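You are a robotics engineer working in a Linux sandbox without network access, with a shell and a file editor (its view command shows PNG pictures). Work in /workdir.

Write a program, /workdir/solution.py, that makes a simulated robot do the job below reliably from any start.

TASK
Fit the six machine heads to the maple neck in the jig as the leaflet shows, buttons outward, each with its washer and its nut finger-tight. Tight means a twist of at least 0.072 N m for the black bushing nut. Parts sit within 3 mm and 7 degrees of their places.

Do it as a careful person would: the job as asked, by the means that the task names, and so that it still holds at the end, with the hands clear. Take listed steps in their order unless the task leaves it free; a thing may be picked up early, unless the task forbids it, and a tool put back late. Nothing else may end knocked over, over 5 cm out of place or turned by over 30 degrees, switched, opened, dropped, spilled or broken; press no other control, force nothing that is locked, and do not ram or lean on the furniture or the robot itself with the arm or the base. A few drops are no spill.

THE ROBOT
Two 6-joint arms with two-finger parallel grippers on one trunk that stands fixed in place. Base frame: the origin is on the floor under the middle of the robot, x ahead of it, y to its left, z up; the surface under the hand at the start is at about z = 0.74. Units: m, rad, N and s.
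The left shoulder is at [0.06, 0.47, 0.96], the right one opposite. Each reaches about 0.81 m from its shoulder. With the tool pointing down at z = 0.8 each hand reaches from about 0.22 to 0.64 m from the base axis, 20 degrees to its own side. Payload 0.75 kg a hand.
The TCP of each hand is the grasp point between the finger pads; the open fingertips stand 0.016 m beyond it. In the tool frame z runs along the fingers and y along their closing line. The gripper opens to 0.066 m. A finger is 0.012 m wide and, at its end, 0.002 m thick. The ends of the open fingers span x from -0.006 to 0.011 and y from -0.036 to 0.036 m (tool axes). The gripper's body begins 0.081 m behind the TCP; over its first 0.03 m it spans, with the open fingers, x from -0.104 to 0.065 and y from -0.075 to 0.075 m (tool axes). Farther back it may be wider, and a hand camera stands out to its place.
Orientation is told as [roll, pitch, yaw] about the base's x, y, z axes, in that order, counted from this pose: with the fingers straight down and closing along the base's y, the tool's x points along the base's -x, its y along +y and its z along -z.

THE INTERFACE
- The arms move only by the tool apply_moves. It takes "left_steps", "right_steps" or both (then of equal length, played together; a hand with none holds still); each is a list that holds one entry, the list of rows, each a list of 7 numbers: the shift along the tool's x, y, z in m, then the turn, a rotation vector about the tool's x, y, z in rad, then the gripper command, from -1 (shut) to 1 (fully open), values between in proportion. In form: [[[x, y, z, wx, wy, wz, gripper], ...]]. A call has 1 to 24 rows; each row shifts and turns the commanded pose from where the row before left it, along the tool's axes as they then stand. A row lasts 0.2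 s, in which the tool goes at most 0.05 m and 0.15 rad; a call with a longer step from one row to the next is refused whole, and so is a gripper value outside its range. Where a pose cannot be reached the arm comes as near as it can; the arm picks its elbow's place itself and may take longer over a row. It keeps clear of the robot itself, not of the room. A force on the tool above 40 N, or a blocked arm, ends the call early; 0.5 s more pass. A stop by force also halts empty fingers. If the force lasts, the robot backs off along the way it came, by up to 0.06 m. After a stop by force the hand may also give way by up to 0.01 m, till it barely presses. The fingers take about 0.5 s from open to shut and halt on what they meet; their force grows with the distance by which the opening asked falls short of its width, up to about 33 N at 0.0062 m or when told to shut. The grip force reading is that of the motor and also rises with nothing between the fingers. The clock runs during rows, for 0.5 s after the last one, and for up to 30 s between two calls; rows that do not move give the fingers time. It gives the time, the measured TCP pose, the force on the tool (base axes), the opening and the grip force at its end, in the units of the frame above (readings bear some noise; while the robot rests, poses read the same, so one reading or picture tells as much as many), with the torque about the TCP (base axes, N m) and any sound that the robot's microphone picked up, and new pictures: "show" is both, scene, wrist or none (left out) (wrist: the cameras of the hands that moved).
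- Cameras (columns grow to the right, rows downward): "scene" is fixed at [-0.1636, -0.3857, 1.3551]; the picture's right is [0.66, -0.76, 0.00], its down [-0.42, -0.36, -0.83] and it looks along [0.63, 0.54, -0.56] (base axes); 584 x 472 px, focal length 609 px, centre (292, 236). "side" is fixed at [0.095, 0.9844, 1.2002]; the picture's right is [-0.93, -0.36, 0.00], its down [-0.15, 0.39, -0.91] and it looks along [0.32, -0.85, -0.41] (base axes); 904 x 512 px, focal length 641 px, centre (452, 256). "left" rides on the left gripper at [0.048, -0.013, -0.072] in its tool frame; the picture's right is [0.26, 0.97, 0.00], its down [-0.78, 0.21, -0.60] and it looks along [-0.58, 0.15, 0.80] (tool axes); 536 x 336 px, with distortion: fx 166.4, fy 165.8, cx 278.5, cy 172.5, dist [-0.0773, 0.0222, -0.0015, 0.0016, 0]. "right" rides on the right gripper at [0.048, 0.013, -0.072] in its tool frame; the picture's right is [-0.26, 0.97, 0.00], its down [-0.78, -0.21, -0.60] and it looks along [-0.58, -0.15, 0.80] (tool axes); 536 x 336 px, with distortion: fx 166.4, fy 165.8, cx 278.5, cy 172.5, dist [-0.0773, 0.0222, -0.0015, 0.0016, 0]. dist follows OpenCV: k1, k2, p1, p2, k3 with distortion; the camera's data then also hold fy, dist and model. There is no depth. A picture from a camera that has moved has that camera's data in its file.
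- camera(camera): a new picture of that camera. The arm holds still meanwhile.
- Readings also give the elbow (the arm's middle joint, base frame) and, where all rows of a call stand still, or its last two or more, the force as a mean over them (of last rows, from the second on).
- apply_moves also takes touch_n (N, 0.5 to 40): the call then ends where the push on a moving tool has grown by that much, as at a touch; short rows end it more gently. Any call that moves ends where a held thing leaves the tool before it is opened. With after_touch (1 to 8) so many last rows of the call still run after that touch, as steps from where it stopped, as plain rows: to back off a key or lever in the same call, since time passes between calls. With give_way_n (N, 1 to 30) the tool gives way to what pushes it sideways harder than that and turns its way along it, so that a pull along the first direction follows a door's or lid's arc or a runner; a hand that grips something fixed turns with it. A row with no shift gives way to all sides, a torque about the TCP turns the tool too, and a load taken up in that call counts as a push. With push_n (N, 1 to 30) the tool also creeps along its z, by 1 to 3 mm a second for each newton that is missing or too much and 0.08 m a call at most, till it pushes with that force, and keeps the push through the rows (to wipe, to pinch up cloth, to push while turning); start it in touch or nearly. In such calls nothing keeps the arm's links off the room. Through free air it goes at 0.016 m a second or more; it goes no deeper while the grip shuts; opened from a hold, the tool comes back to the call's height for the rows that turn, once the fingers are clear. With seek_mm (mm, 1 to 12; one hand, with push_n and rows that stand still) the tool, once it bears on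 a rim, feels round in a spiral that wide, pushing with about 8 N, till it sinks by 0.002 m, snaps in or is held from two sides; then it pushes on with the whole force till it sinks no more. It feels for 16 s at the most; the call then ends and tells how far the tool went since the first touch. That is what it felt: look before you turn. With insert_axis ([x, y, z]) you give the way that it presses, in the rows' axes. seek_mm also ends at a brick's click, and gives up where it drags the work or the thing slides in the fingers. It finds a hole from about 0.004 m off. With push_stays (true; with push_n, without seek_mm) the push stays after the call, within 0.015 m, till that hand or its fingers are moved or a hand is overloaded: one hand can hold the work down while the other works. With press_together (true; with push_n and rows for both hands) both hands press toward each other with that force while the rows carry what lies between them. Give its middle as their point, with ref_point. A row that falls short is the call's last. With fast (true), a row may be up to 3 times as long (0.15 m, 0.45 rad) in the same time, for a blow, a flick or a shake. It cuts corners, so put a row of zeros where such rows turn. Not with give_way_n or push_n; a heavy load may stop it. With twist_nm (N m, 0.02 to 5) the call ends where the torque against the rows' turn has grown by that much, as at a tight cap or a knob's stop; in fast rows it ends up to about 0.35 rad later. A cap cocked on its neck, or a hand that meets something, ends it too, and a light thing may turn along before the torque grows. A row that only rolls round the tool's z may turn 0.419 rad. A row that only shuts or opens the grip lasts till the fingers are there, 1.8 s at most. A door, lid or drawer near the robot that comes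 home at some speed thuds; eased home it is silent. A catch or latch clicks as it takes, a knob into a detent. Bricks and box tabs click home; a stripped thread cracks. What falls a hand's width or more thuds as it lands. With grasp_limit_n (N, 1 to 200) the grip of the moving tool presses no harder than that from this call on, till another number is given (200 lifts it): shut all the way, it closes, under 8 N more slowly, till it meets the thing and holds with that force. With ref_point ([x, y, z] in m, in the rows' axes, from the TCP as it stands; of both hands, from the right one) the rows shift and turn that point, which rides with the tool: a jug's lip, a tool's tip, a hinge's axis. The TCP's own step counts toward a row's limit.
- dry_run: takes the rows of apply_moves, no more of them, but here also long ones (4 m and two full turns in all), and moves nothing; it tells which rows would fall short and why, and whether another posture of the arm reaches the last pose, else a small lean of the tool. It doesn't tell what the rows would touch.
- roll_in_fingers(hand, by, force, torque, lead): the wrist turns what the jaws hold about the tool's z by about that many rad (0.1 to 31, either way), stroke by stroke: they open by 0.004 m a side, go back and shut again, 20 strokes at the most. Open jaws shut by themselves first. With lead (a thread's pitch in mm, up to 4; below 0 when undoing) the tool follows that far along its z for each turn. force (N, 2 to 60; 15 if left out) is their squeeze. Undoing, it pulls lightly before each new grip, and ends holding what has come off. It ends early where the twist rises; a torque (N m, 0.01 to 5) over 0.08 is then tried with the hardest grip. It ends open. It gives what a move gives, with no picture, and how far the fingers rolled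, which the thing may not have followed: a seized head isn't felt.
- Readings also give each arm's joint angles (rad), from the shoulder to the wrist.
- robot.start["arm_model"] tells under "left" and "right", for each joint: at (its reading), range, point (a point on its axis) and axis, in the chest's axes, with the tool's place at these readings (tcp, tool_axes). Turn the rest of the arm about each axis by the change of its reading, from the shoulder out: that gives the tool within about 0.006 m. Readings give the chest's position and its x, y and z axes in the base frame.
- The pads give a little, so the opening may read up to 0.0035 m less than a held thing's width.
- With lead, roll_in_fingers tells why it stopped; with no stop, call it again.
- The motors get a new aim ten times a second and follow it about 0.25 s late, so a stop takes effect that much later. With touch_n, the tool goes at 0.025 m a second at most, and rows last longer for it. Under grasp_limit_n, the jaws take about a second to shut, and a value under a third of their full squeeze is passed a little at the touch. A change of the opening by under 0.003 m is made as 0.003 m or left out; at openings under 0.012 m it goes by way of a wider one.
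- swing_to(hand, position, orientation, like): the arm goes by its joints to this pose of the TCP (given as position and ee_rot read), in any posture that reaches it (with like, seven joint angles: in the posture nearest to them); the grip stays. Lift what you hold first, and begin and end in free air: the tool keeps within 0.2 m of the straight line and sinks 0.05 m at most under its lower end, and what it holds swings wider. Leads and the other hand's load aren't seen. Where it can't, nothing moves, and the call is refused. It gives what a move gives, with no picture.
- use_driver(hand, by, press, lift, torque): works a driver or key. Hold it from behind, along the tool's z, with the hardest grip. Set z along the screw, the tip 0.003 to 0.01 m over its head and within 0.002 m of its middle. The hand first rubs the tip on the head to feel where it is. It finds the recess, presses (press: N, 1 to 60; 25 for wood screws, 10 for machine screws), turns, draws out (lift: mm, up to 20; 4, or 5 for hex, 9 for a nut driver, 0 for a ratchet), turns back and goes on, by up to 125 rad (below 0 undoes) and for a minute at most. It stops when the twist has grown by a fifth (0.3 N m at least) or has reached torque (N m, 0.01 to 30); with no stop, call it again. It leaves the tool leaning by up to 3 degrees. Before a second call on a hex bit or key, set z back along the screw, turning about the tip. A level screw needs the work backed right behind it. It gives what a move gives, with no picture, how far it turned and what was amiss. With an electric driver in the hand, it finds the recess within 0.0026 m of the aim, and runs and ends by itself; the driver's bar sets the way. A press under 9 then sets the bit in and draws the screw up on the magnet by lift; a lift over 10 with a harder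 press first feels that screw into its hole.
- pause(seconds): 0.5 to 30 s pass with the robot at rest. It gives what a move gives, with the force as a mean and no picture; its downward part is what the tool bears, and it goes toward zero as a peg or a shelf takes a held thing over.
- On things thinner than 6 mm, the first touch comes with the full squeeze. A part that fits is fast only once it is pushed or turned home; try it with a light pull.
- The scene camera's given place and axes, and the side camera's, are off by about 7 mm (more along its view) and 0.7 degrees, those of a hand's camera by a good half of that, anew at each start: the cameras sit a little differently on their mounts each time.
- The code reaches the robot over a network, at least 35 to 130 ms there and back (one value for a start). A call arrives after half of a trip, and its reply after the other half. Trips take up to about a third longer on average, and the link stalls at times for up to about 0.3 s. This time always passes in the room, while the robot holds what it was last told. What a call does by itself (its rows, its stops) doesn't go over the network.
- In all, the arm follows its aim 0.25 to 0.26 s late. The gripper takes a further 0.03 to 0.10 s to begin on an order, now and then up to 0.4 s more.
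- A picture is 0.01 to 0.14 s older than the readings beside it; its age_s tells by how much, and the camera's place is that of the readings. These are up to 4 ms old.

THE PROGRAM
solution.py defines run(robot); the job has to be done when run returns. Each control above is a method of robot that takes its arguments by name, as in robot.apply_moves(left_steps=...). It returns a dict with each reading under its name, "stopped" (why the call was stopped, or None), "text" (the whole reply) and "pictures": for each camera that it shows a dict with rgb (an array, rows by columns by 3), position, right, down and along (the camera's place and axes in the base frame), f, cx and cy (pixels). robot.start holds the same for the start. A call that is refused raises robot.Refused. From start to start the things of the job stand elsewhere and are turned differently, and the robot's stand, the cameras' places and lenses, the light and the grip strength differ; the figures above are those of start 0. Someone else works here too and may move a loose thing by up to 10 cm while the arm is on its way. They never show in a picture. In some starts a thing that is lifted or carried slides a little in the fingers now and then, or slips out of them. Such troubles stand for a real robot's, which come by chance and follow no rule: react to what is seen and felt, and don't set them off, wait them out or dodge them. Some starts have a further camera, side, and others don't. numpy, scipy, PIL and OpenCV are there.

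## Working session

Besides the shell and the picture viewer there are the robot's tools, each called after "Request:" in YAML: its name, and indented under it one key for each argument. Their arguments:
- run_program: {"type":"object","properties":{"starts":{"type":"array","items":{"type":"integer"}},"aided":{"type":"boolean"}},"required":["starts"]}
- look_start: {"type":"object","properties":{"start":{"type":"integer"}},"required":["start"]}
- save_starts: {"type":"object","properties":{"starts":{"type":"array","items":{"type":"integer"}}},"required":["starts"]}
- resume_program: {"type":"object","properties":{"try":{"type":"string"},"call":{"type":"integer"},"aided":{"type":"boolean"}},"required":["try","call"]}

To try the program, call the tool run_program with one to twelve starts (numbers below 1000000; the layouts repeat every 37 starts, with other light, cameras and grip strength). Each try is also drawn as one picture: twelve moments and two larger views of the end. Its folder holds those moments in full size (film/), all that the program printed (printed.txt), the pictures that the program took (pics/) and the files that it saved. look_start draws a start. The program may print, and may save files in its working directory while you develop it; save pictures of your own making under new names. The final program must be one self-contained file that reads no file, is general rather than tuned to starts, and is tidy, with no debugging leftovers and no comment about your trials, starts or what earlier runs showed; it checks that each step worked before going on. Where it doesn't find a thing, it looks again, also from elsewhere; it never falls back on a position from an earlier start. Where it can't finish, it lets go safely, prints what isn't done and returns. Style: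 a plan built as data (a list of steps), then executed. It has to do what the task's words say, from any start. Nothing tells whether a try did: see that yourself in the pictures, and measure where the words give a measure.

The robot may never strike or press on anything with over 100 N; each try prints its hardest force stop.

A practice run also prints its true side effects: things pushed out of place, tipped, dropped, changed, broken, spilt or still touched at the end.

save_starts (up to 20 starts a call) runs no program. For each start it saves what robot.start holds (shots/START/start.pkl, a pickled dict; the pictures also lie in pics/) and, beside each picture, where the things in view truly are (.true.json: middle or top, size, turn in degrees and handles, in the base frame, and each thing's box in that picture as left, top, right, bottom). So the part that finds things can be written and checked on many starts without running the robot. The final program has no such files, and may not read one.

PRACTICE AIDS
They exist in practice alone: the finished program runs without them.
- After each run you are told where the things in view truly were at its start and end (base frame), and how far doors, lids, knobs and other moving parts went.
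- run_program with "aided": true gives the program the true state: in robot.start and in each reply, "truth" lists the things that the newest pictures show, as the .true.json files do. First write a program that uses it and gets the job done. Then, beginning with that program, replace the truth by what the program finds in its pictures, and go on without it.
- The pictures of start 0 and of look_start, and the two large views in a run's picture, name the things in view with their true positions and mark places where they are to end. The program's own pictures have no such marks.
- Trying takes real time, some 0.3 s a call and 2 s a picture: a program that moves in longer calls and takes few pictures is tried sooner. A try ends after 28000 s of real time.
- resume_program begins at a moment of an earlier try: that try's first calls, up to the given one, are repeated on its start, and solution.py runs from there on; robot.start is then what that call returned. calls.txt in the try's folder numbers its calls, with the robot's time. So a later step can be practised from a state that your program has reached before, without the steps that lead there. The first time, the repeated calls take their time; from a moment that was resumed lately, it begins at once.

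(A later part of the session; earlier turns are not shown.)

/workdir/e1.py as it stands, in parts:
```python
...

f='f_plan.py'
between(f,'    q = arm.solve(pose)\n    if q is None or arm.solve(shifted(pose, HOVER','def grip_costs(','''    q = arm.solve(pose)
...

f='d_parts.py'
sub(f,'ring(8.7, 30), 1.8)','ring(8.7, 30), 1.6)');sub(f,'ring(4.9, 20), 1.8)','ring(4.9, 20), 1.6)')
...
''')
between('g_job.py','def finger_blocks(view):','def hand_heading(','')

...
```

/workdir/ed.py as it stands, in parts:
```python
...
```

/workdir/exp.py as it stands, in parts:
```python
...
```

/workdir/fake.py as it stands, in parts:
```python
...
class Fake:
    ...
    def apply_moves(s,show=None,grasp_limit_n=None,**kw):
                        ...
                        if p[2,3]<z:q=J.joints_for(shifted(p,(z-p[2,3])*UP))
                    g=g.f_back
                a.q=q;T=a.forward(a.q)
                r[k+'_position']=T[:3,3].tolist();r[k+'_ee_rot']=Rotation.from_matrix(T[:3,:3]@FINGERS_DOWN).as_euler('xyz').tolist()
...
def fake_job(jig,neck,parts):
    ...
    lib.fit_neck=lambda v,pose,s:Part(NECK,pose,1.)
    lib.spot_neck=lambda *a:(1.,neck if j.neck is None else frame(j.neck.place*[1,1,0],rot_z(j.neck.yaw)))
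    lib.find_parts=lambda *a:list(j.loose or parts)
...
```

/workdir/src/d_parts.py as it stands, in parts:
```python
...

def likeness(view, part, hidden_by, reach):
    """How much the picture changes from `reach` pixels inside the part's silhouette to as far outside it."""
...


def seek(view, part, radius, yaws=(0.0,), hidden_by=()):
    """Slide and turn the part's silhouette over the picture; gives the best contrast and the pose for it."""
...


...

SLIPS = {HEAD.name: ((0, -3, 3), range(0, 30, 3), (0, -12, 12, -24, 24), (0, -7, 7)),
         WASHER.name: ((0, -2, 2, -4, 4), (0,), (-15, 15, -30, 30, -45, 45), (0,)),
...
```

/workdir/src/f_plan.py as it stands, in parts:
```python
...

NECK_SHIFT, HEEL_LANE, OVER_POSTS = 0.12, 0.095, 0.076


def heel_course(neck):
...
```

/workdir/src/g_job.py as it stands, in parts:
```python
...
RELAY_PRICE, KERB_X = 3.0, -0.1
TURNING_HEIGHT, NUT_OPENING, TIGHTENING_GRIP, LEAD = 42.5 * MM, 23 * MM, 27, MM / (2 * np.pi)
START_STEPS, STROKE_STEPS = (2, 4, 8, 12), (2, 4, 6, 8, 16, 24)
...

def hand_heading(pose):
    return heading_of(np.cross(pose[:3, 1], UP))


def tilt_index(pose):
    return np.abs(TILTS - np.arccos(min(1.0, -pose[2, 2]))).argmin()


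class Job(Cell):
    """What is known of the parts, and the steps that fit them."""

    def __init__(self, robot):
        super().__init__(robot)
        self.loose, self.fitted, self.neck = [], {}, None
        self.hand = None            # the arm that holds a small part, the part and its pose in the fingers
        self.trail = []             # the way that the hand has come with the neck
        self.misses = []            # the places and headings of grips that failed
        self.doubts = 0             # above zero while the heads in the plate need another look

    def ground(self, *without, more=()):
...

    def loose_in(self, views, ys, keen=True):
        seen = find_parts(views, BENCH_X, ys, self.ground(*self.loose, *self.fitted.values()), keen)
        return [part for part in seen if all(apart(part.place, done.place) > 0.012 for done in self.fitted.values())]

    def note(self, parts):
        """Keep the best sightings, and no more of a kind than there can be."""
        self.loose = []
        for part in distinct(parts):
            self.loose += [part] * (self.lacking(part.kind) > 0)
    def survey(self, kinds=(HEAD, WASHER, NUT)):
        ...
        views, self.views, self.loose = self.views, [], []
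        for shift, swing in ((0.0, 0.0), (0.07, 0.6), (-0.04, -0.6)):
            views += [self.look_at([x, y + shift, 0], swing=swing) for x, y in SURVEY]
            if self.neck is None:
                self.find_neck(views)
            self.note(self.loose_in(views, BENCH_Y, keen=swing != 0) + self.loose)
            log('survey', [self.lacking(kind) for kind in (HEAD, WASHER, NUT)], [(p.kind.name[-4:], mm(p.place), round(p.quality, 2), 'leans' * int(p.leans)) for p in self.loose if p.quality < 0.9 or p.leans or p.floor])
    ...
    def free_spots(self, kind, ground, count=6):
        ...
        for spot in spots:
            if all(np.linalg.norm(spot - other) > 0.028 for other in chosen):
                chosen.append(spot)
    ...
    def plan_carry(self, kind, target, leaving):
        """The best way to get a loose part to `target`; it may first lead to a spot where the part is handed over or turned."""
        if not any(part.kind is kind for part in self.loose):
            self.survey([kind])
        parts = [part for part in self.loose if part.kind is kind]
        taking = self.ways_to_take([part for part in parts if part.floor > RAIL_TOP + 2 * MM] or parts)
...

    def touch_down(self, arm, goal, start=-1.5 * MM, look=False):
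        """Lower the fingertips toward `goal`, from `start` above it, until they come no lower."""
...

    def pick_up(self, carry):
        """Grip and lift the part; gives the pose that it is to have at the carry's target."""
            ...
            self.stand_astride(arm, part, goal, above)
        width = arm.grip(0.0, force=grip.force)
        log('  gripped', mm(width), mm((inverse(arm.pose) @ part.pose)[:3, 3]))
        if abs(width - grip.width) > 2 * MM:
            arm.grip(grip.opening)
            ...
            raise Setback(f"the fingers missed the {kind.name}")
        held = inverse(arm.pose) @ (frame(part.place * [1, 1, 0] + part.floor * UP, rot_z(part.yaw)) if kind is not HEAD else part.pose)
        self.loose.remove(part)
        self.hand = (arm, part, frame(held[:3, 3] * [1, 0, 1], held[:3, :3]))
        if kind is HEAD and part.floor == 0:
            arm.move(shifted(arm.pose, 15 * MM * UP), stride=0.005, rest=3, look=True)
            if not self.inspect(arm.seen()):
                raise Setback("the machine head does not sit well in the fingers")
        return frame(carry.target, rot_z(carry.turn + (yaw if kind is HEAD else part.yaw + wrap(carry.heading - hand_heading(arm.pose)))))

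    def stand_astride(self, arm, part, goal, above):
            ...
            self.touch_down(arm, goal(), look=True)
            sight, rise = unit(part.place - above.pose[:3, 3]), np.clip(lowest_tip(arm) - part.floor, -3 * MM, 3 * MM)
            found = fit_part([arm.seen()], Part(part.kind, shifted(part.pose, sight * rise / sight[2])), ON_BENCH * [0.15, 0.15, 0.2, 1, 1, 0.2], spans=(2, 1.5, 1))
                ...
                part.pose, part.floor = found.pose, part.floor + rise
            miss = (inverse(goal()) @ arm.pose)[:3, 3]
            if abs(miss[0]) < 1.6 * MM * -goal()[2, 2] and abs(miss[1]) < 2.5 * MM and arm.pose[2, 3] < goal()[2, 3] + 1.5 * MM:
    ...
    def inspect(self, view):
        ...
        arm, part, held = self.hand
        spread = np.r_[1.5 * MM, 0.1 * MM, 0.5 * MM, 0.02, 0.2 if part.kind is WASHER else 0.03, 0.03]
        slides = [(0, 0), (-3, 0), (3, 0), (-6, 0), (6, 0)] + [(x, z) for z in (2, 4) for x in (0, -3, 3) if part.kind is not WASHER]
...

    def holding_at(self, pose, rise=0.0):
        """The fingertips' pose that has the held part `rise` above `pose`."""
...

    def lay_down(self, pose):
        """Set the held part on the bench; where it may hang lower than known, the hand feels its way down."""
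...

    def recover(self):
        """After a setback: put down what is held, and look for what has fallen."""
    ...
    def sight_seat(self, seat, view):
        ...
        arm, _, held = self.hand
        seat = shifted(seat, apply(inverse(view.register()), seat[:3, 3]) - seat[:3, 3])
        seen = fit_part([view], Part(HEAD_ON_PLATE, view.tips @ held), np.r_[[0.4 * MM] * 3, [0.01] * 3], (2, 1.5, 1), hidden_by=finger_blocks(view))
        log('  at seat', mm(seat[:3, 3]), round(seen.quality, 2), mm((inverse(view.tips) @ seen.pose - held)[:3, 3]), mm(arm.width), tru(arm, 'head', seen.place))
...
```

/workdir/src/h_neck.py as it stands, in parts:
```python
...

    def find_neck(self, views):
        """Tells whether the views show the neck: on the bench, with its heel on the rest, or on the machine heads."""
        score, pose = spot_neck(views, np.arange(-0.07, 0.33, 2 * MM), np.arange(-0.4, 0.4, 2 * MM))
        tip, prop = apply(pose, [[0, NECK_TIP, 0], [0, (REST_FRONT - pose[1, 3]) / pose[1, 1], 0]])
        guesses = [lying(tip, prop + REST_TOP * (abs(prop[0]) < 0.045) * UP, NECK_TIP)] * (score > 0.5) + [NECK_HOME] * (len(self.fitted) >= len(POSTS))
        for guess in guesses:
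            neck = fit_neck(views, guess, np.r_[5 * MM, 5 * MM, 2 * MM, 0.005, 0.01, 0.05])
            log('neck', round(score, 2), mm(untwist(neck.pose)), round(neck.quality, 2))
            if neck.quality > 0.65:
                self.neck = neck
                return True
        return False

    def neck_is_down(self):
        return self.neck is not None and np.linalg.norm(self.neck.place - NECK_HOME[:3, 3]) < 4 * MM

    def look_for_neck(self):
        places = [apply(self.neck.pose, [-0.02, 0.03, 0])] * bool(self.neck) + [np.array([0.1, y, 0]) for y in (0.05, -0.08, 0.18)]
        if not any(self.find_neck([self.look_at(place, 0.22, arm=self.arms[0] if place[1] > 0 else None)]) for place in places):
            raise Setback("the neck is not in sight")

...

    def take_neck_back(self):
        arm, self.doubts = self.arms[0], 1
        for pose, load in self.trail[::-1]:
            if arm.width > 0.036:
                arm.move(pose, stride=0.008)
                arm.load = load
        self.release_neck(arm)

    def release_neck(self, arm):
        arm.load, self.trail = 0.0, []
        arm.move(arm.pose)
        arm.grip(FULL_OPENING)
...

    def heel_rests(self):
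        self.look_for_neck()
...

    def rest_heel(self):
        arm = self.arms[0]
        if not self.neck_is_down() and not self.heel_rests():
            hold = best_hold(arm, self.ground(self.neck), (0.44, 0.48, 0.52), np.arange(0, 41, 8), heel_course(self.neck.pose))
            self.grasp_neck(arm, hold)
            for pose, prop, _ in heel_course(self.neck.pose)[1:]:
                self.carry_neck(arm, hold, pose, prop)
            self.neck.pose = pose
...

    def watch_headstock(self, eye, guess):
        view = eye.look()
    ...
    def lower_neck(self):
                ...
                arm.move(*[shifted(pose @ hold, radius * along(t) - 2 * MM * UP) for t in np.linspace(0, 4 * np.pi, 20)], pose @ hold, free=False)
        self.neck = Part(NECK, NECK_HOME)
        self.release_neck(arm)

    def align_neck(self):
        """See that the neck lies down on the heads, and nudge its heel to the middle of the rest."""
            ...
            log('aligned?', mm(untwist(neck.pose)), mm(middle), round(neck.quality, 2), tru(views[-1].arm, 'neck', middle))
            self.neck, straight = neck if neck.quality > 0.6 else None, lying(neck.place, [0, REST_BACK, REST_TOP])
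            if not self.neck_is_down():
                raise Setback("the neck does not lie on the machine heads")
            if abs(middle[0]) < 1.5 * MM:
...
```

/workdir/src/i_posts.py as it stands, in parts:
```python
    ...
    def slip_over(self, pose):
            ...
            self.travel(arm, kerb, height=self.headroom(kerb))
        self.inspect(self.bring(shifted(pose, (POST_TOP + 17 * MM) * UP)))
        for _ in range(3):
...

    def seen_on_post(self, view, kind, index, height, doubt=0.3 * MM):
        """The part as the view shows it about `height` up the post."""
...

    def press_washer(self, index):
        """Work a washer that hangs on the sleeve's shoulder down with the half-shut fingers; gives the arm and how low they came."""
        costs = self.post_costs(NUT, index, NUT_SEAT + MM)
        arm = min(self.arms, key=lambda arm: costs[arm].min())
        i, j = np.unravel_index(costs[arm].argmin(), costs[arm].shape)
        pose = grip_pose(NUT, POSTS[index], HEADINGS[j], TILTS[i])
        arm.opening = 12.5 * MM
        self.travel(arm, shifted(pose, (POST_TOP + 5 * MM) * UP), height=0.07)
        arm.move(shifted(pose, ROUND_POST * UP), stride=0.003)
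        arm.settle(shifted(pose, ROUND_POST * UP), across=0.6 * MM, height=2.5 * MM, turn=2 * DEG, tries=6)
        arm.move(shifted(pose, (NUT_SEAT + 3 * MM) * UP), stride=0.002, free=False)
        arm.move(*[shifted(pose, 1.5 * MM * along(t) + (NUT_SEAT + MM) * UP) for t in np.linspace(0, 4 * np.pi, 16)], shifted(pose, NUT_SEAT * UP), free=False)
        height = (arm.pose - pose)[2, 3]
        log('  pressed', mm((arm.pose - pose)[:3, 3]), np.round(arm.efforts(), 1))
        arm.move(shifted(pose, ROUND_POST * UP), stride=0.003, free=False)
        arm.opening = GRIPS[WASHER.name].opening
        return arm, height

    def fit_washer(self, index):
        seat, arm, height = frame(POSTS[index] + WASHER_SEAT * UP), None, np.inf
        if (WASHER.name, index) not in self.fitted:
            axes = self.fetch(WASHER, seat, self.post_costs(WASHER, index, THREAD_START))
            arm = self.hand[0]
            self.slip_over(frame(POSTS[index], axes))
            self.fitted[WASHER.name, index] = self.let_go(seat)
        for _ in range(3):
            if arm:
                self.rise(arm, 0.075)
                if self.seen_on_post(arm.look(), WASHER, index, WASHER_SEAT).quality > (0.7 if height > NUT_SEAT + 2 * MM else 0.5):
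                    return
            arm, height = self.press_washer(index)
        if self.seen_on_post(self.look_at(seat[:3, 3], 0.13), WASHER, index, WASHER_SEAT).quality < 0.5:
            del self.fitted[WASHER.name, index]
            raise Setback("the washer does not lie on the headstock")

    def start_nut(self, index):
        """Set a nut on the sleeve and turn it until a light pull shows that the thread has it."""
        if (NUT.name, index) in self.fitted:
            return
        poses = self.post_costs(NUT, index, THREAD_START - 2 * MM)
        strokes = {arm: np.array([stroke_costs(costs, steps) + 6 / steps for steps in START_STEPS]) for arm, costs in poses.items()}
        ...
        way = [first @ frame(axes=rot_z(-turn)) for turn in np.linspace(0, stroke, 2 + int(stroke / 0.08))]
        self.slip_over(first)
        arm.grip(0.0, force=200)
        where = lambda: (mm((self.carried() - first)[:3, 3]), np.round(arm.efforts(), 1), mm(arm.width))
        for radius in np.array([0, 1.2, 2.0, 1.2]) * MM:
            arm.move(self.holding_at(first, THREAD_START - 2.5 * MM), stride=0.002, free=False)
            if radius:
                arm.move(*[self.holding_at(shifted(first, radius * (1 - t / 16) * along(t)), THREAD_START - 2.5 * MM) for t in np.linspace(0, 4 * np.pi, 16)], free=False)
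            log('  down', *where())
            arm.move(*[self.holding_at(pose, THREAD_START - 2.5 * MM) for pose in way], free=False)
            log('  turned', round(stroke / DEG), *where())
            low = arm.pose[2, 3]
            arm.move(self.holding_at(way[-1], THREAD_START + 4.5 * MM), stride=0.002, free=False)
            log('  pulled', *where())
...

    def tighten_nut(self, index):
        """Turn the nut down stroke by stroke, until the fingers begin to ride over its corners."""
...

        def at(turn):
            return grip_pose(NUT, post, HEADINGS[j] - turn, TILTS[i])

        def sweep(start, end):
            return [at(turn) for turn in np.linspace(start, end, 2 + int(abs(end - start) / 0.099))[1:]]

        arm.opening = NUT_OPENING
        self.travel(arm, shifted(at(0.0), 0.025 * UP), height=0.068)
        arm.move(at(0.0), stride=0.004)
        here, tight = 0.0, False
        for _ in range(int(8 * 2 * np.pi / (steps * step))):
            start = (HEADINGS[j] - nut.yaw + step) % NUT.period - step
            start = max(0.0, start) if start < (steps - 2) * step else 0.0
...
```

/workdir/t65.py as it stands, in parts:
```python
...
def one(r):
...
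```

```bash
cd /workdir; sed -e 's/^            H=rot_z(hand_heading(v.tips))/            if (r,n) in W:\n                import lib;S=lib.SURE;lib.SURE=0;g=in_fingers(v,k,held);lib.SURE=S;pickle.dump(lab(draw(v,[g,f],half=45,scale=4,hidden_by=finger_blocks(v)),f"{r}:{n} {g.quality:.2f} {f.quality:.2f} t{np.arccos(-v.tips[2,2])\/DEG:.0f} q{v.q[2]:.2f}"),open(f"\/tmp\/im_{r}_{n}.pkl","wb"))\n&/' -e 's/^def one(r):/W={("027s3",132),("027s23",196),("027s12",109),("027s4",160),("027s12",569),("027s20",905),("027s3",244),("027s3",101)}\n&/' t65.py > t66.py; cat >> t66.py <<'EOF'
    mont([pickle.load(open(f'/tmp/im_{r}_{n}.pkl','rb')) for r,n in sorted(W)],'v/a.png',4,1)
EOF
python3 t66.py 027s3 027s23 027s12 027s4 027s20 >/dev/null
```

```text
(no output)
```

View /workdir/v/a.png

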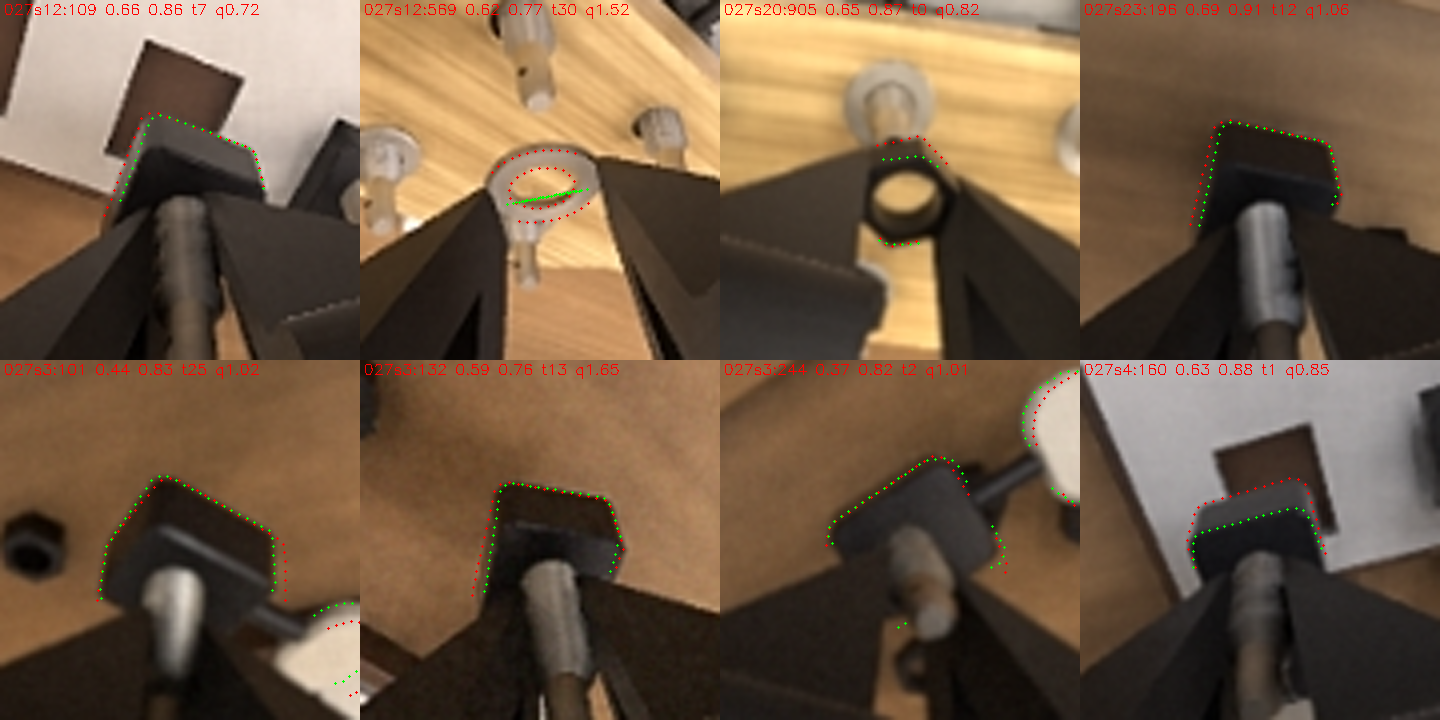

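```bash
cd /workdir; cat > e2.py <<'EOF'
from ed import *
f='d_parts.py'
between(f,'SLIPS = {HEAD.name',None,'''def hand_heading(pose):
    return heading_of(np.cross(pose[:3, 1], UP))


def in_fingers(view, kind, held):
    """The part as the view shows it between the fingertips, where it may lie farther in or out than its pose `held`."""
    fingers, axes, pose = finger_blocks(view), rot_z(hand_heading(view.tips)), view.tips @ held
    slides = np.arange(-1, 1.01, 1 / 16) * (4 * MM if kind is WASHER else 6 * MM)
    slid = max((shifted(pose, slide * axes[:, 0]) for slide in slides), key=lambda pose: likeness(view, Part(kind, pose), fingers))
    if kind is WASHER:
        return fit_part([view], Part(kind, slid), np.r_[MM, 0.3 * MM, 0.1 * MM, 0.02, 0.05, 0.01], (1.5, 1), fingers, axes)
    spread = np.r_[1.5 * MM, 0.15 * MM, 0.3 * MM, 0.02, 0.03, 0.03]
    near, far = (fit_part([view], Part(kind, start), spread, hidden_by=fingers, axes=axes) for start in (pose, slid))
    return far if far.quality > near.quality + 0.12 else near
''')
between(f,'def likeness(','def seek(view','''def likeness(view, part, hidden_by):
    """How sharply the picture changes across the part's silhouette."""
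    changes = [contrast(tone, *(sample(view.tones[tone], pixels + way * normals) for way in (-0.8, 0.8)))
               for tone, _, pixels, normals in outlines(view, part.kind.pieces, part.pose, hidden_by)]
    return np.mean([np.tanh(change / 0.07).mean() for change in changes] or [0.0])


''')
f='g_job.py'
between(f,'def hand_heading(','def tilt_index(','')
sub(f,'TURNING_HEIGHT, NUT_OPENING, TIGHTENING_GRIP, LEAD = 42.5 * MM,','TOUCH, PUSH = 3.0, 4.5      # N\nTURNING_HEIGHT, NUT_OPENING, TIGHTENING_GRIP, LEAD = 43 * MM,')
sub(f,'''        self.doubts = 0             # above zero while the heads in the plate need another look
''','''        self.taken_spots = []       # spots that looked free and were not
        self.doubts = 0             # above zero while the heads in the plate need another look
        self.counts = Counter()

    def count(self, *what):
        """How often `what` has come up, this time included."""
        self.counts[what] += 1
        return self.counts[what]
''')
between(f,'    def loose_in(','    def note(','''    def loose_in(self, views, ys, keen=True):
        def disproved(part):
            return part.quality < 0.92 and sum(apart(part.place, place) < 0.012 for place, _ in self.misses) > 1

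        seen = find_parts(views, BENCH_X, ys, self.ground(*self.loose, *self.fitted.values()), keen)
        return [part for part in seen if not disproved(part) and all(apart(part.place, done.place) > 0.011 for done in self.fitted.values())]

''')
sub(f,'''        for shift, swing in ((0.0, 0.0), (0.07, 0.6), (-0.04, -0.6)):
            views += [self.look_at([x, y + shift, 0], swing=swing) for x, y in SURVEY]
''','''        aside = 0.3 * (self.count("survey") % 3 - 1)
        for shift, swing in ((0.0, 0.0), (0.07, 0.6), (-0.04, -0.6)):
            views += [self.look_at([x, y + shift, 0], swing=swing + aside) for x, y in SURVEY + [(0.0, 0.0)] * bool(self.fitted)]
''')
sub(f,'keen=swing != 0)','keen=swing != 0 or bool(self.fitted))')
sub(f,'''            if all(np.linalg.norm(spot - other) > 0.028 for other in chosen):''','''            if all(apart(spot, other) > 0.028 for other in chosen) and all(apart(spot, other) > 0.04 for other in self.taken_spots):''')
sub(f,'''        if not any(part.kind is kind for part in self.loose):
            self.survey([kind])
''','''        if not any(part.kind is kind for part in self.loose) and self.count("search", len(self.fitted)) <= 3:
            self.survey([kind])
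''')
between(f,'    def touch_down(','    def pick_up(','''    def touch_down(self, arm, goal, start=0.0, look=False):
        """Lower the fingertips toward `goal`, from `start` above it, until they come no lower; they keep bearing down."""
        arm.move(shifted(goal, start * UP), stride=0.002, free=False)
        for _ in range(20):
            before = arm.pose[2, 3] - goal[2, 3]
            arm.press(TOUCH, shifted(goal, before * UP) if before > 3 * MM else None, look=look)
            log('  touch', mm(arm.pose[:3, 3] - goal[:3, 3]), np.round(arm.efforts(), 1))
            if arm.pose[2, 3] - goal[2, 3] > before - 0.6 * MM or before < -5 * MM:
                return

''')
sub(f,'''        width = arm.grip(0.0, force=grip.force)
        log('  gripped', mm(width), mm((inverse(arm.pose) @ part.pose)[:3, 3]))
''','''        held = inverse(arm.pose) @ (frame(part.place * [1, 1, 0] + part.floor * UP, rot_z(part.yaw)) if kind is not HEAD else part.pose)
        width = arm.grip(0.0, force=grip.force)
        log('  gripped', mm(width), mm(held[:3, 3]), mm((inverse(arm.pose) @ part.pose)[:3, 3]))
''')
sub(f,'''        held = inverse(arm.pose) @ (frame(part.place * [1, 1, 0] + part.floor * UP, rot_z(part.yaw)) if kind is not HEAD else part.pose)
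        self.loose.remove(part)''','''        self.loose.remove(part)''')
sub(f,'''            if not self.inspect(arm.seen()):
                raise Setback("the machine head does not sit well in the fingers")
''','''            self.insist(arm.seen())
''')
between(f,'            sight, rise = unit(part.place','            miss = (inverse(goal())','''            view = arm.seen()
            found = fit_part([view], part, ON_BENCH * [0.25, 0.25, 0.2, 1, 1, 0.2], (2, 1.5, 1), finger_blocks(view))
            log('  near', mm(found.place - part.place), round(found.quality, 2))
            if found.quality > 0.6:
                part.pose = found.pose
''')
between(f,'        spread = np.r_[1.5 * MM, 0.1 * MM, 0.5 * MM','    def holding_at(','''        best = in_fingers(view, part.kind, held)
        log('  in hand', mm(rot_z(-hand_heading(view.tips)) @ (best.pose - view.tips @ held)[:3, 3]), np.round(rotvec(view.tips[:3, :3].T @ best.pose[:3, :3] @ held[:3, :3].T) / DEG), round(best.quality, 2), mm(arm.width), mm(best.place), tru(arm, part.kind.name, best.place))
        if best.quality > 0.52:
            seen = inverse(view.tips) @ best.pose
            self.hand = (arm, part, frame(seen[:3, 3], held[:3, :3]) if part.kind is WASHER else seen)
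        return best.quality > 0.52

    def insist(self, view):
        """Have the held part taken afresh if it does not show well; where that does not help, the light is at fault."""
        if not self.inspect(view) and self.count("slid", len(self.fitted)) % 3:
            raise Setback(f"the {self.hand[1].kind.name} does not sit well in the fingers")

''')
between(f,'    def lay_down(','    def recover(','''    def lay_down(self, pose, wary=True):
        """Set the held part on the bench; where it may hang lower than known, the hand feels its way down."""
        arm, part, _ = self.hand
        sure = self.inspect(self.bring(shifted(pose, (0.04 if part.kind is HEAD else 0.02) * UP)))
        clear = 0.03 if part.kind is HEAD and not sure else 6 * MM
        arm.move(self.holding_at(pose, clear + 2 * MM), stride=0.005)
        self.touch_down(arm, self.holding_at(pose), clear - 4 * MM)
        arm.follow([arm.q], free=False)
        if wary and self.carried()[2, 3] > 4 * MM:
            self.taken_spots.append(pose[:3, 3])
            raise Setback(f"the {part.kind.name} does not come down on the bench")
        sure &= self.carried()[2, 3] < 2.5 * MM
        self.loose.append(self.let_go(frame(self.carried()[:3, 3] * [1, 1, 0], rot_z(heading_of(self.carried()[:, 0])))))
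        self.rise(arm, 0.075)
        if not sure:
            self.look_round(pose[:3, 3])

    def put_aside(self):
        """Lay the held part on a free spot."""
        def cost(pose):
            hand = self.holding_at(pose)
            crowding = ground.crowding(footprint(part.kind, pose)) + ground.crowding(apply(hand, hand_points(grip.opening, grip.width)))
            return strain(arm, hand) + min(crowding, 20)

        (arm, part, _), ground = self.hand, self.ground()
        grip = GRIPS[part.kind.name]
        self.lay_down(min((frame(spot, rot_z(yaw)) for spot in self.free_spots(part.kind, ground) for yaw in HEADINGS), key=cost), wary=False)

''')
sub(f,'inverse(view.register())','inverse(self.register(view))')
sub(f,'            view.register()\n','            self.register(view)\n')

f='h_neck.py'
between(f,'    def find_neck(','    def neck_is_down(','''    def find_neck(self, views):
        """Tells whether the views show the neck: on the bench, with its heel on the rest, or on the machine heads."""
        def guesses():
            for height in (0.0, POST_TOP, 0.02, 0.04) if self.neck else (0.0,):
                score, pose = spot_neck(views, np.arange(-0.12, 0.33, 2 * MM), np.arange(-0.4, 0.4, 2 * MM), height)
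                tip, prop = apply(pose, [[0, NECK_TIP, 0], [0, (REST_FRONT - pose[1, 3]) / pose[1, 1], 0]])
                if score > 0.5:
                    yield lying(tip, prop * [1, 1, 0] + REST_TOP * (abs(prop[0]) < 0.045) * UP, NECK_TIP)
                if not height and len(self.fitted) >= len(POSTS):
                    yield NECK_HOME

        for guess in guesses():
            neck = fit_neck(views, guess, np.r_[5 * MM, 5 * MM, (2 if guess[2, 3] < 0.01 else 6) * MM, 0.005, 0.02, 0.05])
            log('neck', mm(guess[:3, 3]), mm(untwist(neck.pose)), round(neck.quality, 2))
            if neck.quality > 0.65:
                self.neck = neck
                return True
        return False

''')
between(f,'    def take_neck_back(','    def release_neck(','''    def take_neck_back(self):
        """Go back the way that the neck has come, unless the posts are in its holes, and let it go."""
        arm, self.doubts, self.neck.quality = self.arms[0], 1, 0.0
        threaded = apart(self.neck.place, NECK_HOME[:3, 3]) < 6 * MM and self.neck.place[2] < POST_TOP - 6 * MM
        for pose, load in self.trail[::-1]:
            if arm.width > 0.036 and not threaded:
                arm.move(pose, stride=0.008)
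                arm.load = load
        self.release_neck(arm)

''')
between(f,'    def heel_rests(','    def rest_heel(','''    def move_neck(self, course_of, spots, pitches):
        arm = self.arms[0]
        hold = best_hold(arm, self.ground(self.neck), spots, pitches, course_of(self.neck.pose))
        self.grasp_neck(arm, hold)
        for pose, prop, _ in course_of(self.neck.pose)[1:]:
            self.carry_neck(arm, hold, pose, prop)
        self.neck.pose = pose
        self.release_neck(arm)

    def uncover_heads(self):
        """Where the neck has come to lie on the machine heads without going down over them, lay it beside the plate."""
        if self.neck and not self.neck.quality:
            self.look_for_neck()
        if self.neck_is_down():
            self.doubts = 0
        elif self.neck and self.neck.place[0] < 0.08 and self.neck.place[2] > 0.012:
            self.move_neck(aside_course, *HEADSTOCK_HOLDS)
            self.doubts = 1

    def heel_rests(self):
        self.look_for_neck()
        return abs(apply(self.neck.pose, [0, REST_BACK - self.neck.place[1], 0])[0]) < 0.025

''')
between(f,'    def rest_heel(','    def watch_headstock(','''    def rest_heel(self):
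        if not self.neck_is_down() and not self.heel_rests():
            self.move_neck(heel_course, (0.44, 0.48, 0.52), np.arange(0, 41, 8))
            if not self.heel_rests():
                raise Setback("the heel is not on the rest")

''')
between(f,'    def watch_headstock(','    def align_neck(','''    def watch_headstock(self, hold, first):
        """Find the carried neck with the other hand's camera; gives the `hold` on it, rolled but little from the `first`."""
        arm, eye = self.arms
        view, guess = eye.look(), arm.pose @ inverse(hold)
        spread = np.r_[8 * MM, 8 * MM, 8 * MM, 0.01, 0.03, 0.03]
        best = Part(NECK, guess)
        for x, y in itertools.product((0, -4 * MM, 4 * MM, -9 * MM, 9 * MM), repeat=2):
            seen = fit_part([view], Part(NECK, shifted(guess, [x, y, 0])), spread, (5, 4, 3, 2, 1.5), trace=functools.partial(neck_outlines, reach=0.15))
            best = max(best, seen, key=lambda part: part.quality)
            if best.quality > 0.75:
                break
        log('  seen', mm(untwist(best.pose)), 'expected', mm(best.place - guess[:3, 3]), round(best.quality, 2), tru(eye, 'neck', best.place))
        if best.quality < 0.45:
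            raise Setback("the headstock is not in sight")
        self.neck, hold = best, inverse(best.pose) @ arm.pose
        roll = rotvec(hold[:3, :3] @ first[:3, :3].T)[1]
        return frame(axes=rot_y(np.clip(roll, -2 * DEG, 2 * DEG) - roll)) @ hold

    def lower_neck(self):
        """Lift the headstock over the posts and thread it down, while the other hand's camera watches."""
        arm, eye = self.arms
        if self.neck_is_down():
            return
        self.grasp_neck(arm, best_hold(arm, self.ground(self.neck), *HEADSTOCK_HOLDS, headstock_course(self.neck.pose)))
        self.trail.append((arm.pose, 0.0))
        hold = first = inverse(self.neck.pose) @ arm.pose
        eye.opening = 4 * MM
        self.travel(eye, self.vantage(eye, np.array([0.01, 0.0, 0.075]), 0.18, -0.5, aside=0.15), height=0.15, yields=False)
        for pose, prop, _ in headstock_course(self.neck.pose)[1:]:
            self.carry_neck(arm, hold, pose, prop)
            if abs(pose[0, 3]) < 0.01:
                hold = self.watch_headstock(hold, first)
        for height in (0.07, 0.066, 0.066, 0.056, 0.05, 0.04, 0.03, 0.021):
            pose = lying([0, 0, height], [apply(self.neck.pose, [0, REST_BACK, 0])[0], REST_BACK, REST_TOP])
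            self.carry_neck(arm, hold, pose, REST_BACK, stride=0.003, free=height > POST_TOP)
            if height > POST_TOP:
                arm.settle(pose @ hold, across=0.6 * MM, turn=0.5 * DEG, tries=4)
            for radius in (1.5 * MM, 2.5 * MM, None):
                hold = self.watch_headstock(hold, first)
                if height > POST_TOP or self.neck.place[2] < max(height, REST_TOP) + 4.5 * MM:
                    break
                if radius is None:
                    raise Setback("the posts do not enter the holes")
                log('  shake', height)
                arm.move(*[shifted(pose @ hold, radius * along(t) - 2 * MM * UP) for t in np.linspace(0, 4 * np.pi, 20)], pose @ hold, free=False)
        self.neck = Part(NECK, NECK_HOME, 1.0)
        self.release_neck(arm)

''')
sub(f,'''            self.neck, straight = neck if neck.quality > 0.6 else None, lying(neck.place, [0, REST_BACK, REST_TOP])
            if not self.neck_is_down():
''','''            self.neck, straight = neck, lying(neck.place, [0, REST_BACK, REST_TOP])
            if neck.quality < 0.6 or not self.neck_is_down():
                neck.quality = 0.0
''')
sub(f,'''                self.neck = Part(NECK, NECK_HOME)
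                return''','''                self.neck = Part(NECK, NECK_HOME, 1.0)
                return''')
sub('f_plan.py','NECK_SHIFT, HEEL_LANE, OVER_POSTS = 0.12, 0.095, 0.076\n','NECK_SHIFT, HEEL_LANE, OVER_POSTS = 0.12, 0.095, 0.076\nHEADSTOCK_HOLDS = (0.17, 0.2, 0.23), np.arange(20, 41, 5)\n')
sub('j_run.py','''        *[Step("neck", f"seat machine head {k + 1}", Job.seat_head, (k,)) for k in PLACES],
''','''        Step("neck", "keep the neck off the plate", Job.uncover_heads),
        *[Step("neck", f"seat machine head {k + 1}", Job.seat_head, (k,)) for k in PLACES],
        Step("neck", "refine the calibration", Job.recalibrate),
''')

f='i_posts.py'
between(f,'        self.inspect(self.bring(shifted(pose, (POST_TOP + 17','    def seen_on_post(','''        self.insist(self.bring(shifted(pose, (POST_TOP + 17 * MM) * UP)))
        for _ in range(3):
            arm.swoop(self.holding_at(pose, POST_TOP - MM), 8 * MM, 3.5 * MM)
            log('  over', mm((self.carried() - pose)[:3, 3]), np.round(arm.efforts(), 1), tru(arm, self.hand[1].kind.name, self.carried()[:3, 3]))
            arm.settle(self.holding_at(pose, ROUND_POST), across=0.45 * MM, turn=1.0 * DEG, tries=6)
            log('  centred', mm((self.carried() - pose)[:3, 3]), np.round(arm.efforts(), 1), mm(arm.width), tru(arm, self.hand[1].kind.name, self.carried()[:3, 3]))
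            self.check_grip()
            if self.carried()[2, 3] < POST_TOP - 2 * MM:
                return
            arm.move(self.holding_at(pose, POST_TOP + 16 * MM), stride=0.004)
            self.insist(arm.look())
        raise Setback("the post does not go through the hole")

''')
between(f,'    def press_washer(','    def start_nut(','''    def press_washer(self, index):
        """Work a washer that hangs on the sleeve's shoulder down with the half-shut fingers; gives the arm and how low they came."""
        turn = self.count("press", index)
        costs = {arm: costs + (turn > 1) * 0.8 * np.abs(wrap(HEADINGS - 2.0 * turn)) for arm, costs in self.post_costs(NUT, index, TURNING_HEIGHT).items()}
        arm = min(self.arms, key=lambda arm: costs[arm].min())
        i, j = np.unravel_index(costs[arm].argmin(), costs[arm].shape)
        pose = grip_pose(WASHER, POSTS[index] + NUT_SEAT * UP, HEADINGS[j], TILTS[i])
        arm.opening = 12.5 * MM
        self.travel(arm, shifted(pose, 0.026 * UP), height=0.07)
        arm.swoop(shifted(pose, 7 * MM * UP), 9 * MM, 2 * MM)
        self.touch_down(arm, pose, arm.pose[2, 3] - pose[2, 3])
        for radius in (1.5 * MM, 2.5 * MM):
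            if arm.pose[2, 3] > pose[2, 3] + 1.8 * MM:
                arm.stir(shifted(pose, (arm.pose - pose)[2, 3] * UP), POSTS[index] + THREAD_START * UP, spiral(radius, 2), PUSH)
                self.touch_down(arm, pose, arm.pose[2, 3] - pose[2, 3])
        rise = (arm.pose - pose)[2, 3]
        log('  pressed', round(TILTS[i] / DEG), round(HEADINGS[j] / DEG), mm((arm.pose - pose)[:3, 3]), np.round(arm.efforts(), 1), tru(arm, 'washer', pose[:3, 3]))
        arm.move(shifted(pose, 0.012 * UP), stride=0.003, free=False)
        arm.opening = GRIPS[WASHER.name].opening
        self.rise(arm, 0.075)
        return arm, rise

    def fit_washer(self, index):
        def lies_flat(view, quality):
            return self.seen_on_post(view, WASHER, index, WASHER_SEAT + 0.5 * MM).quality > quality

        seat = frame(POSTS[index] + WASHER_SEAT * UP)
        if (WASHER.name, index) not in self.fitted:
            axes = self.fetch(WASHER, seat, self.post_costs(WASHER, index, ROUND_POST - 3 * MM))
            arm = self.hand[0]
            self.slip_over(frame(POSTS[index], axes))
            self.fitted[WASHER.name, index] = self.let_go(seat)
            self.rise(arm, 0.075)
            if lies_flat(arm.look(), 0.7):
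                return
        arm, rise = self.press_washer(index)
        if lies_flat(arm.look(), 0.7 if rise > 2.2 * MM else 0.5):
            return
        if rise > 2.2 * MM:
            raise Setback("the washer hangs on the sleeve")
        if not any(lies_flat(self.look_at(seat[:3, 3], 0.13, swing), 0.5) for swing in (-0.7, 0.7)):
            del self.fitted[WASHER.name, index]
            self.look_round(seat[:3, 3])
            raise Setback("the washer is not on its post")

''')
sub(f,'''        """Set a nut on the sleeve and turn it until a light pull shows that the thread has it."""''','''        """Set a nut on the sleeve and give it its first turn, bearing down."""''')
between(f,'        self.slip_over(first)\n','    def tighten_nut(','''        self.slip_over(first)
        arm.grip(0.0, force=TIGHTENING_GRIP)
        where = lambda: (mm((self.carried() - first)[:3, 3]), np.round(arm.efforts(), 1), mm(arm.width), tru(arm, 'nut', self.carried()[:3, 3]))
        arm.swoop(self.holding_at(first, THREAD_START + MM), 6 * MM, 1.5 * MM)
        log('  down', *where())
        arm.stir(self.holding_at(first, THREAD_START), POSTS[index] + THREAD_START * UP, spiral(1.3 * MM, 2)[::-1], TOUCH)
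        log('  stirred', *where())
        arm.move(*[self.holding_at(pose, THREAD_START) for pose in way], free=False, force=PUSH)
        log('  turned', round(stroke / DEG), *where())
        self.fitted[NUT.name, index] = self.let_go(shifted(way[-1], (THREAD_START - stroke * LEAD) * UP))

''')
between(f,'        def at(turn):',None,'''        def at(turn):
            return grip_pose(NUT, post, HEADINGS[j] - turn, TILTS[i])

        def sweep(start, end):
            return [at(turn) for turn in np.linspace(start, end, 2 + int(abs(end - start) / 0.099))[1:]]

        arm.opening = NUT_OPENING
        self.travel(arm, shifted(at(0.0), 0.025 * UP), height=0.068)
        arm.move(at(0.0), stride=0.004)
        here, stops = 0.0, 0
        for _ in range(int(8 * 2 * np.pi / (steps * step))):
            start = (HEADINGS[j] - nut.yaw + step) % NUT.period - step
            start = max(0.0, start) if start < (steps - 2) * step else 0.0
            arm.move(*sweep(here, start), free=False)
            miss = mm((arm.pose - at(start))[:3, 3])
            arm.settle(at(start), across=1.5 * MM, height=1.5 * MM, turn=2 * DEG, tries=4)
            miss2 = mm((arm.pose - at(start))[:3, 3])
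            widths, here = [arm.grip(0.0, force=TIGHTENING_GRIP)], start
            free_run = start + (nut.place[2] - NUT_SEAT - 0.55 * MM) / LEAD * (not stops)
            ends = np.linspace(start, steps * step, 1 + max(1, round(steps - start / step)))[1:]
            for end in ends[(ends > free_run) | (ends == ends[-1])]:
                arm.move(*sweep(here, end), free=False, force=TOUCH * (nut.place[2] > NUT_SEAT + 2.5 * MM))
                widths, here = widths + [arm.width], end
                if widths[-1] > min(widths) + 0.55 * MM:
                    break
            log(f'  {(THREAD_START - nut.place[2]) * 1000:.2f}', round(start / DEG), round(here / DEG), miss, miss2, mm((arm.pose - at(here))[:3, 3]), mm(widths)[:1], mm(widths)[1:][-4:], arm.reply[arm.side + '_torque'][2], arm.reply['stopped'] or '', tru(arm, 'nut', post))
            arm.grip(NUT_OPENING)
            ride = widths[-1] - min(widths)
            stops = (stops + 1) * (ride > 0.55 * MM and 12 * MM < min(widths) < 13.7 * MM)
            turned = here - start - bool(stops) * ride / NUT.radius
            nut.pose = nut.pose @ frame(-turned * LEAD * UP, rot_z(-turned))
            tight = stops > (nut.place[2] > NUT_SEAT + MM)
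            if tight or max(widths) < 10 * MM:
                break
            if widths[0] > 14.9 * MM:
                post[2] = min(post[2] + 0.7 * MM, TURNING_HEIGHT + 2 * MM)
        self.rise(arm, 0.075)
        view = arm.look()
        low, high = (self.seen_on_post(view, NUT, index, height, 0.7 * MM) for height in (NUT_SEAT + 0.4 * MM, THREAD_START))
        if high.quality > max(0.6, low.quality + 0.15):
            nut.pose, tight = high.pose, False
        elif max(widths) < 10 * MM and low.quality < 0.5:
            del self.fitted[NUT.name, index]
            self.look_round(post)
        if not tight:
            raise Setback("the nut is not tight on its washer")
''')
EOF
python3 e2.py && sed -i 's/lib.spot_neck=lambda \*a:/lib.likeness=lambda v,p,h:-np.linalg.norm(p.place-(v.tips@j.hand[2])[:3,3])\n    &/; /f=sys._getframe(4)/d; /co_name==.start_nut. and .low./d' fake.py && python3 - <<'EOF'
s=open('/workdir/fake.py').read()
s=s.replace("""                    g=g.f_back
""","""                    if g.f_code.co_name in('start_nut','tighten_nut') and any(k in g.f_locals for k in('where','widths')):
                        p=J.pose_at(q);z=J.pose[2,3]
                        if p[2,3]<z and z<.05:q=J.joints_for(shifted(p,(z-p[2,3])*UP))
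                    g=g.f_back
""")
open('/workdir/fake.py','w').write(s)
EOF
./build.sh exp.py && python3 names.py solution.py; time python3 fake.py > /tmp/fake.txt 2>&1; grep -v '^\[' /tmp/fake.txt | tail -42
```

```text
unused local radius spiral
unused local grip rows
unused local still swoop
unused local side finger_corners
unused local side clear
unused local base misses
unused local errors misses
unused local outline prism
unused local radius ring
unused local x0 rounded
unused local x1 rounded
unused local half rounded
unused local cover outlines
unused local pose misses
unused local flat around
unused local height sight_line
unused local ray sight_line
unused local spread best_of
unused local views identify
unused local place identify
unused local pose facing
unused local view finger_blocks
unused local radius circles
unused local hidden_by neck_outlines
unused local top spot_neck
unused local y0 slab
unused local y1 slab
unused local top slab
undefined self in top
undefined points in top
undefined widened in top
unused local costs stroke_costs
unused local without ground
unused local disproved loose_in
unused local aside survey
unused local shift survey
unused local costs ways_to_take
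unused local target relays
unused local there relays
unused local above stand_astride
unused local swing check_heads
unused local ground seat_head
unused local kind post_costs
unused local index post_costs
unused local height post_costs
unused local ground post_costs
unused local shaft seen_on_post
unused local spread seen_on_post
unused local turn press_washer
unused local costs start_nut
unused local kw call
unused local K load_state
unused local name run_views
unused local kw run_views
unused local word tru
unused: ['dev_cell', 'draw', 'least_squares', 'load_state', 'load_view', 'os', 'run_views', 'true_of']
unused methods: ['__getattr__', '__getattr__']
== seat machine head 2 34 100 14 3
== seat machine head 3 55 141 19 4
== seat machine head 4 77 192 24 4
== seat machine head 5 119 279 32 6
== seat machine head 6 141 330 37 6
== refine the calibration 165 388 42 6
== lay the heel on its rest 165 388 42 6
== lower the neck over the posts 185 432 45 7
== align the neck 216 478 56 7
== fit washer 1 223 500 59 7
== fit washer 2 251 538 65 8
== fit washer 3 270 567 69 9
== fit washer 4 294 601 75 9
== fit washer 5 312 628 79 10
== fit washer 6 331 659 83 10
== start nut 1 395 763 95 13
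== tighten nut 1 421 805 100 13
Traceback (most recent call last):
  File "/workdir/fake.py", line 75, in <module>
    drive(R,j,PLAN[2:],extra)
    ~~~~~^^^^^^^^^^^^^^^^^^^^
  File "/workdir/fake.py", line 64, in drive
    try:print('UNDONE',[s.what for s in carry_out(j,plan)])
                                        ~~~~~~~~~^^^^^^^^
  File "/workdir/lib.py", line 2109, in carry_out
    if attempt(job, step.what, step.action, *step.arguments):
       ~~~~~~~^^^^^^^^^^^^^^^^^^^^^^^^^^^^^^^^^^^^^^^^^^^^^^
  File "/workdir/fake.py", line 62, in attempt
    return at(job,what,*a)
  File "/workdir/lib.py", line 2097, in attempt
    action(job, *arguments)
    ~~~~~~^^^^^^^^^^^^^^^^^
  File "/workdir/lib.py", line 2047, in tighten_nut
    arm.move(*sweep(here, end), free=False, force=TOUCH * (nut.place[2] > NUT_SEAT + 2.5 * MM))
    ~~~~~~~~^^^^^^^^^^^^^^^^^^^^^^^^^^^^^^^^^^^^^^^^^^^^^^^^^^^^^^^^^^^^^^^^^^^^^^^^^^^^^^^^^^^
  File "/workdir/lib.py", line 326, in move
    return self.follow(self.line(goals, stride), **options)
           ~~~~~~~~~~~^^^^^^^^^^^^^^^^^^^^^^^^^^^^^^^^^^^^^
  File "/workdir/lib.py", line 318, in follow
    return self.play(self.in_rows(aims + [aims[-1] - self.bracing(path[-1], force)] * max(rest, force > 0)), **options)
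                                         ~~~~~~~~~~~~~~~~~~~~~~~~~~~~~~~~~~~~~~~~~~~^~~~~~~~~~~~~~~~~~~~~~
TypeError: can't multiply sequence by non-int of type 'numpy.bool'
real	0m13.516s
user	0m13.470s
sys	0m0.184s
```

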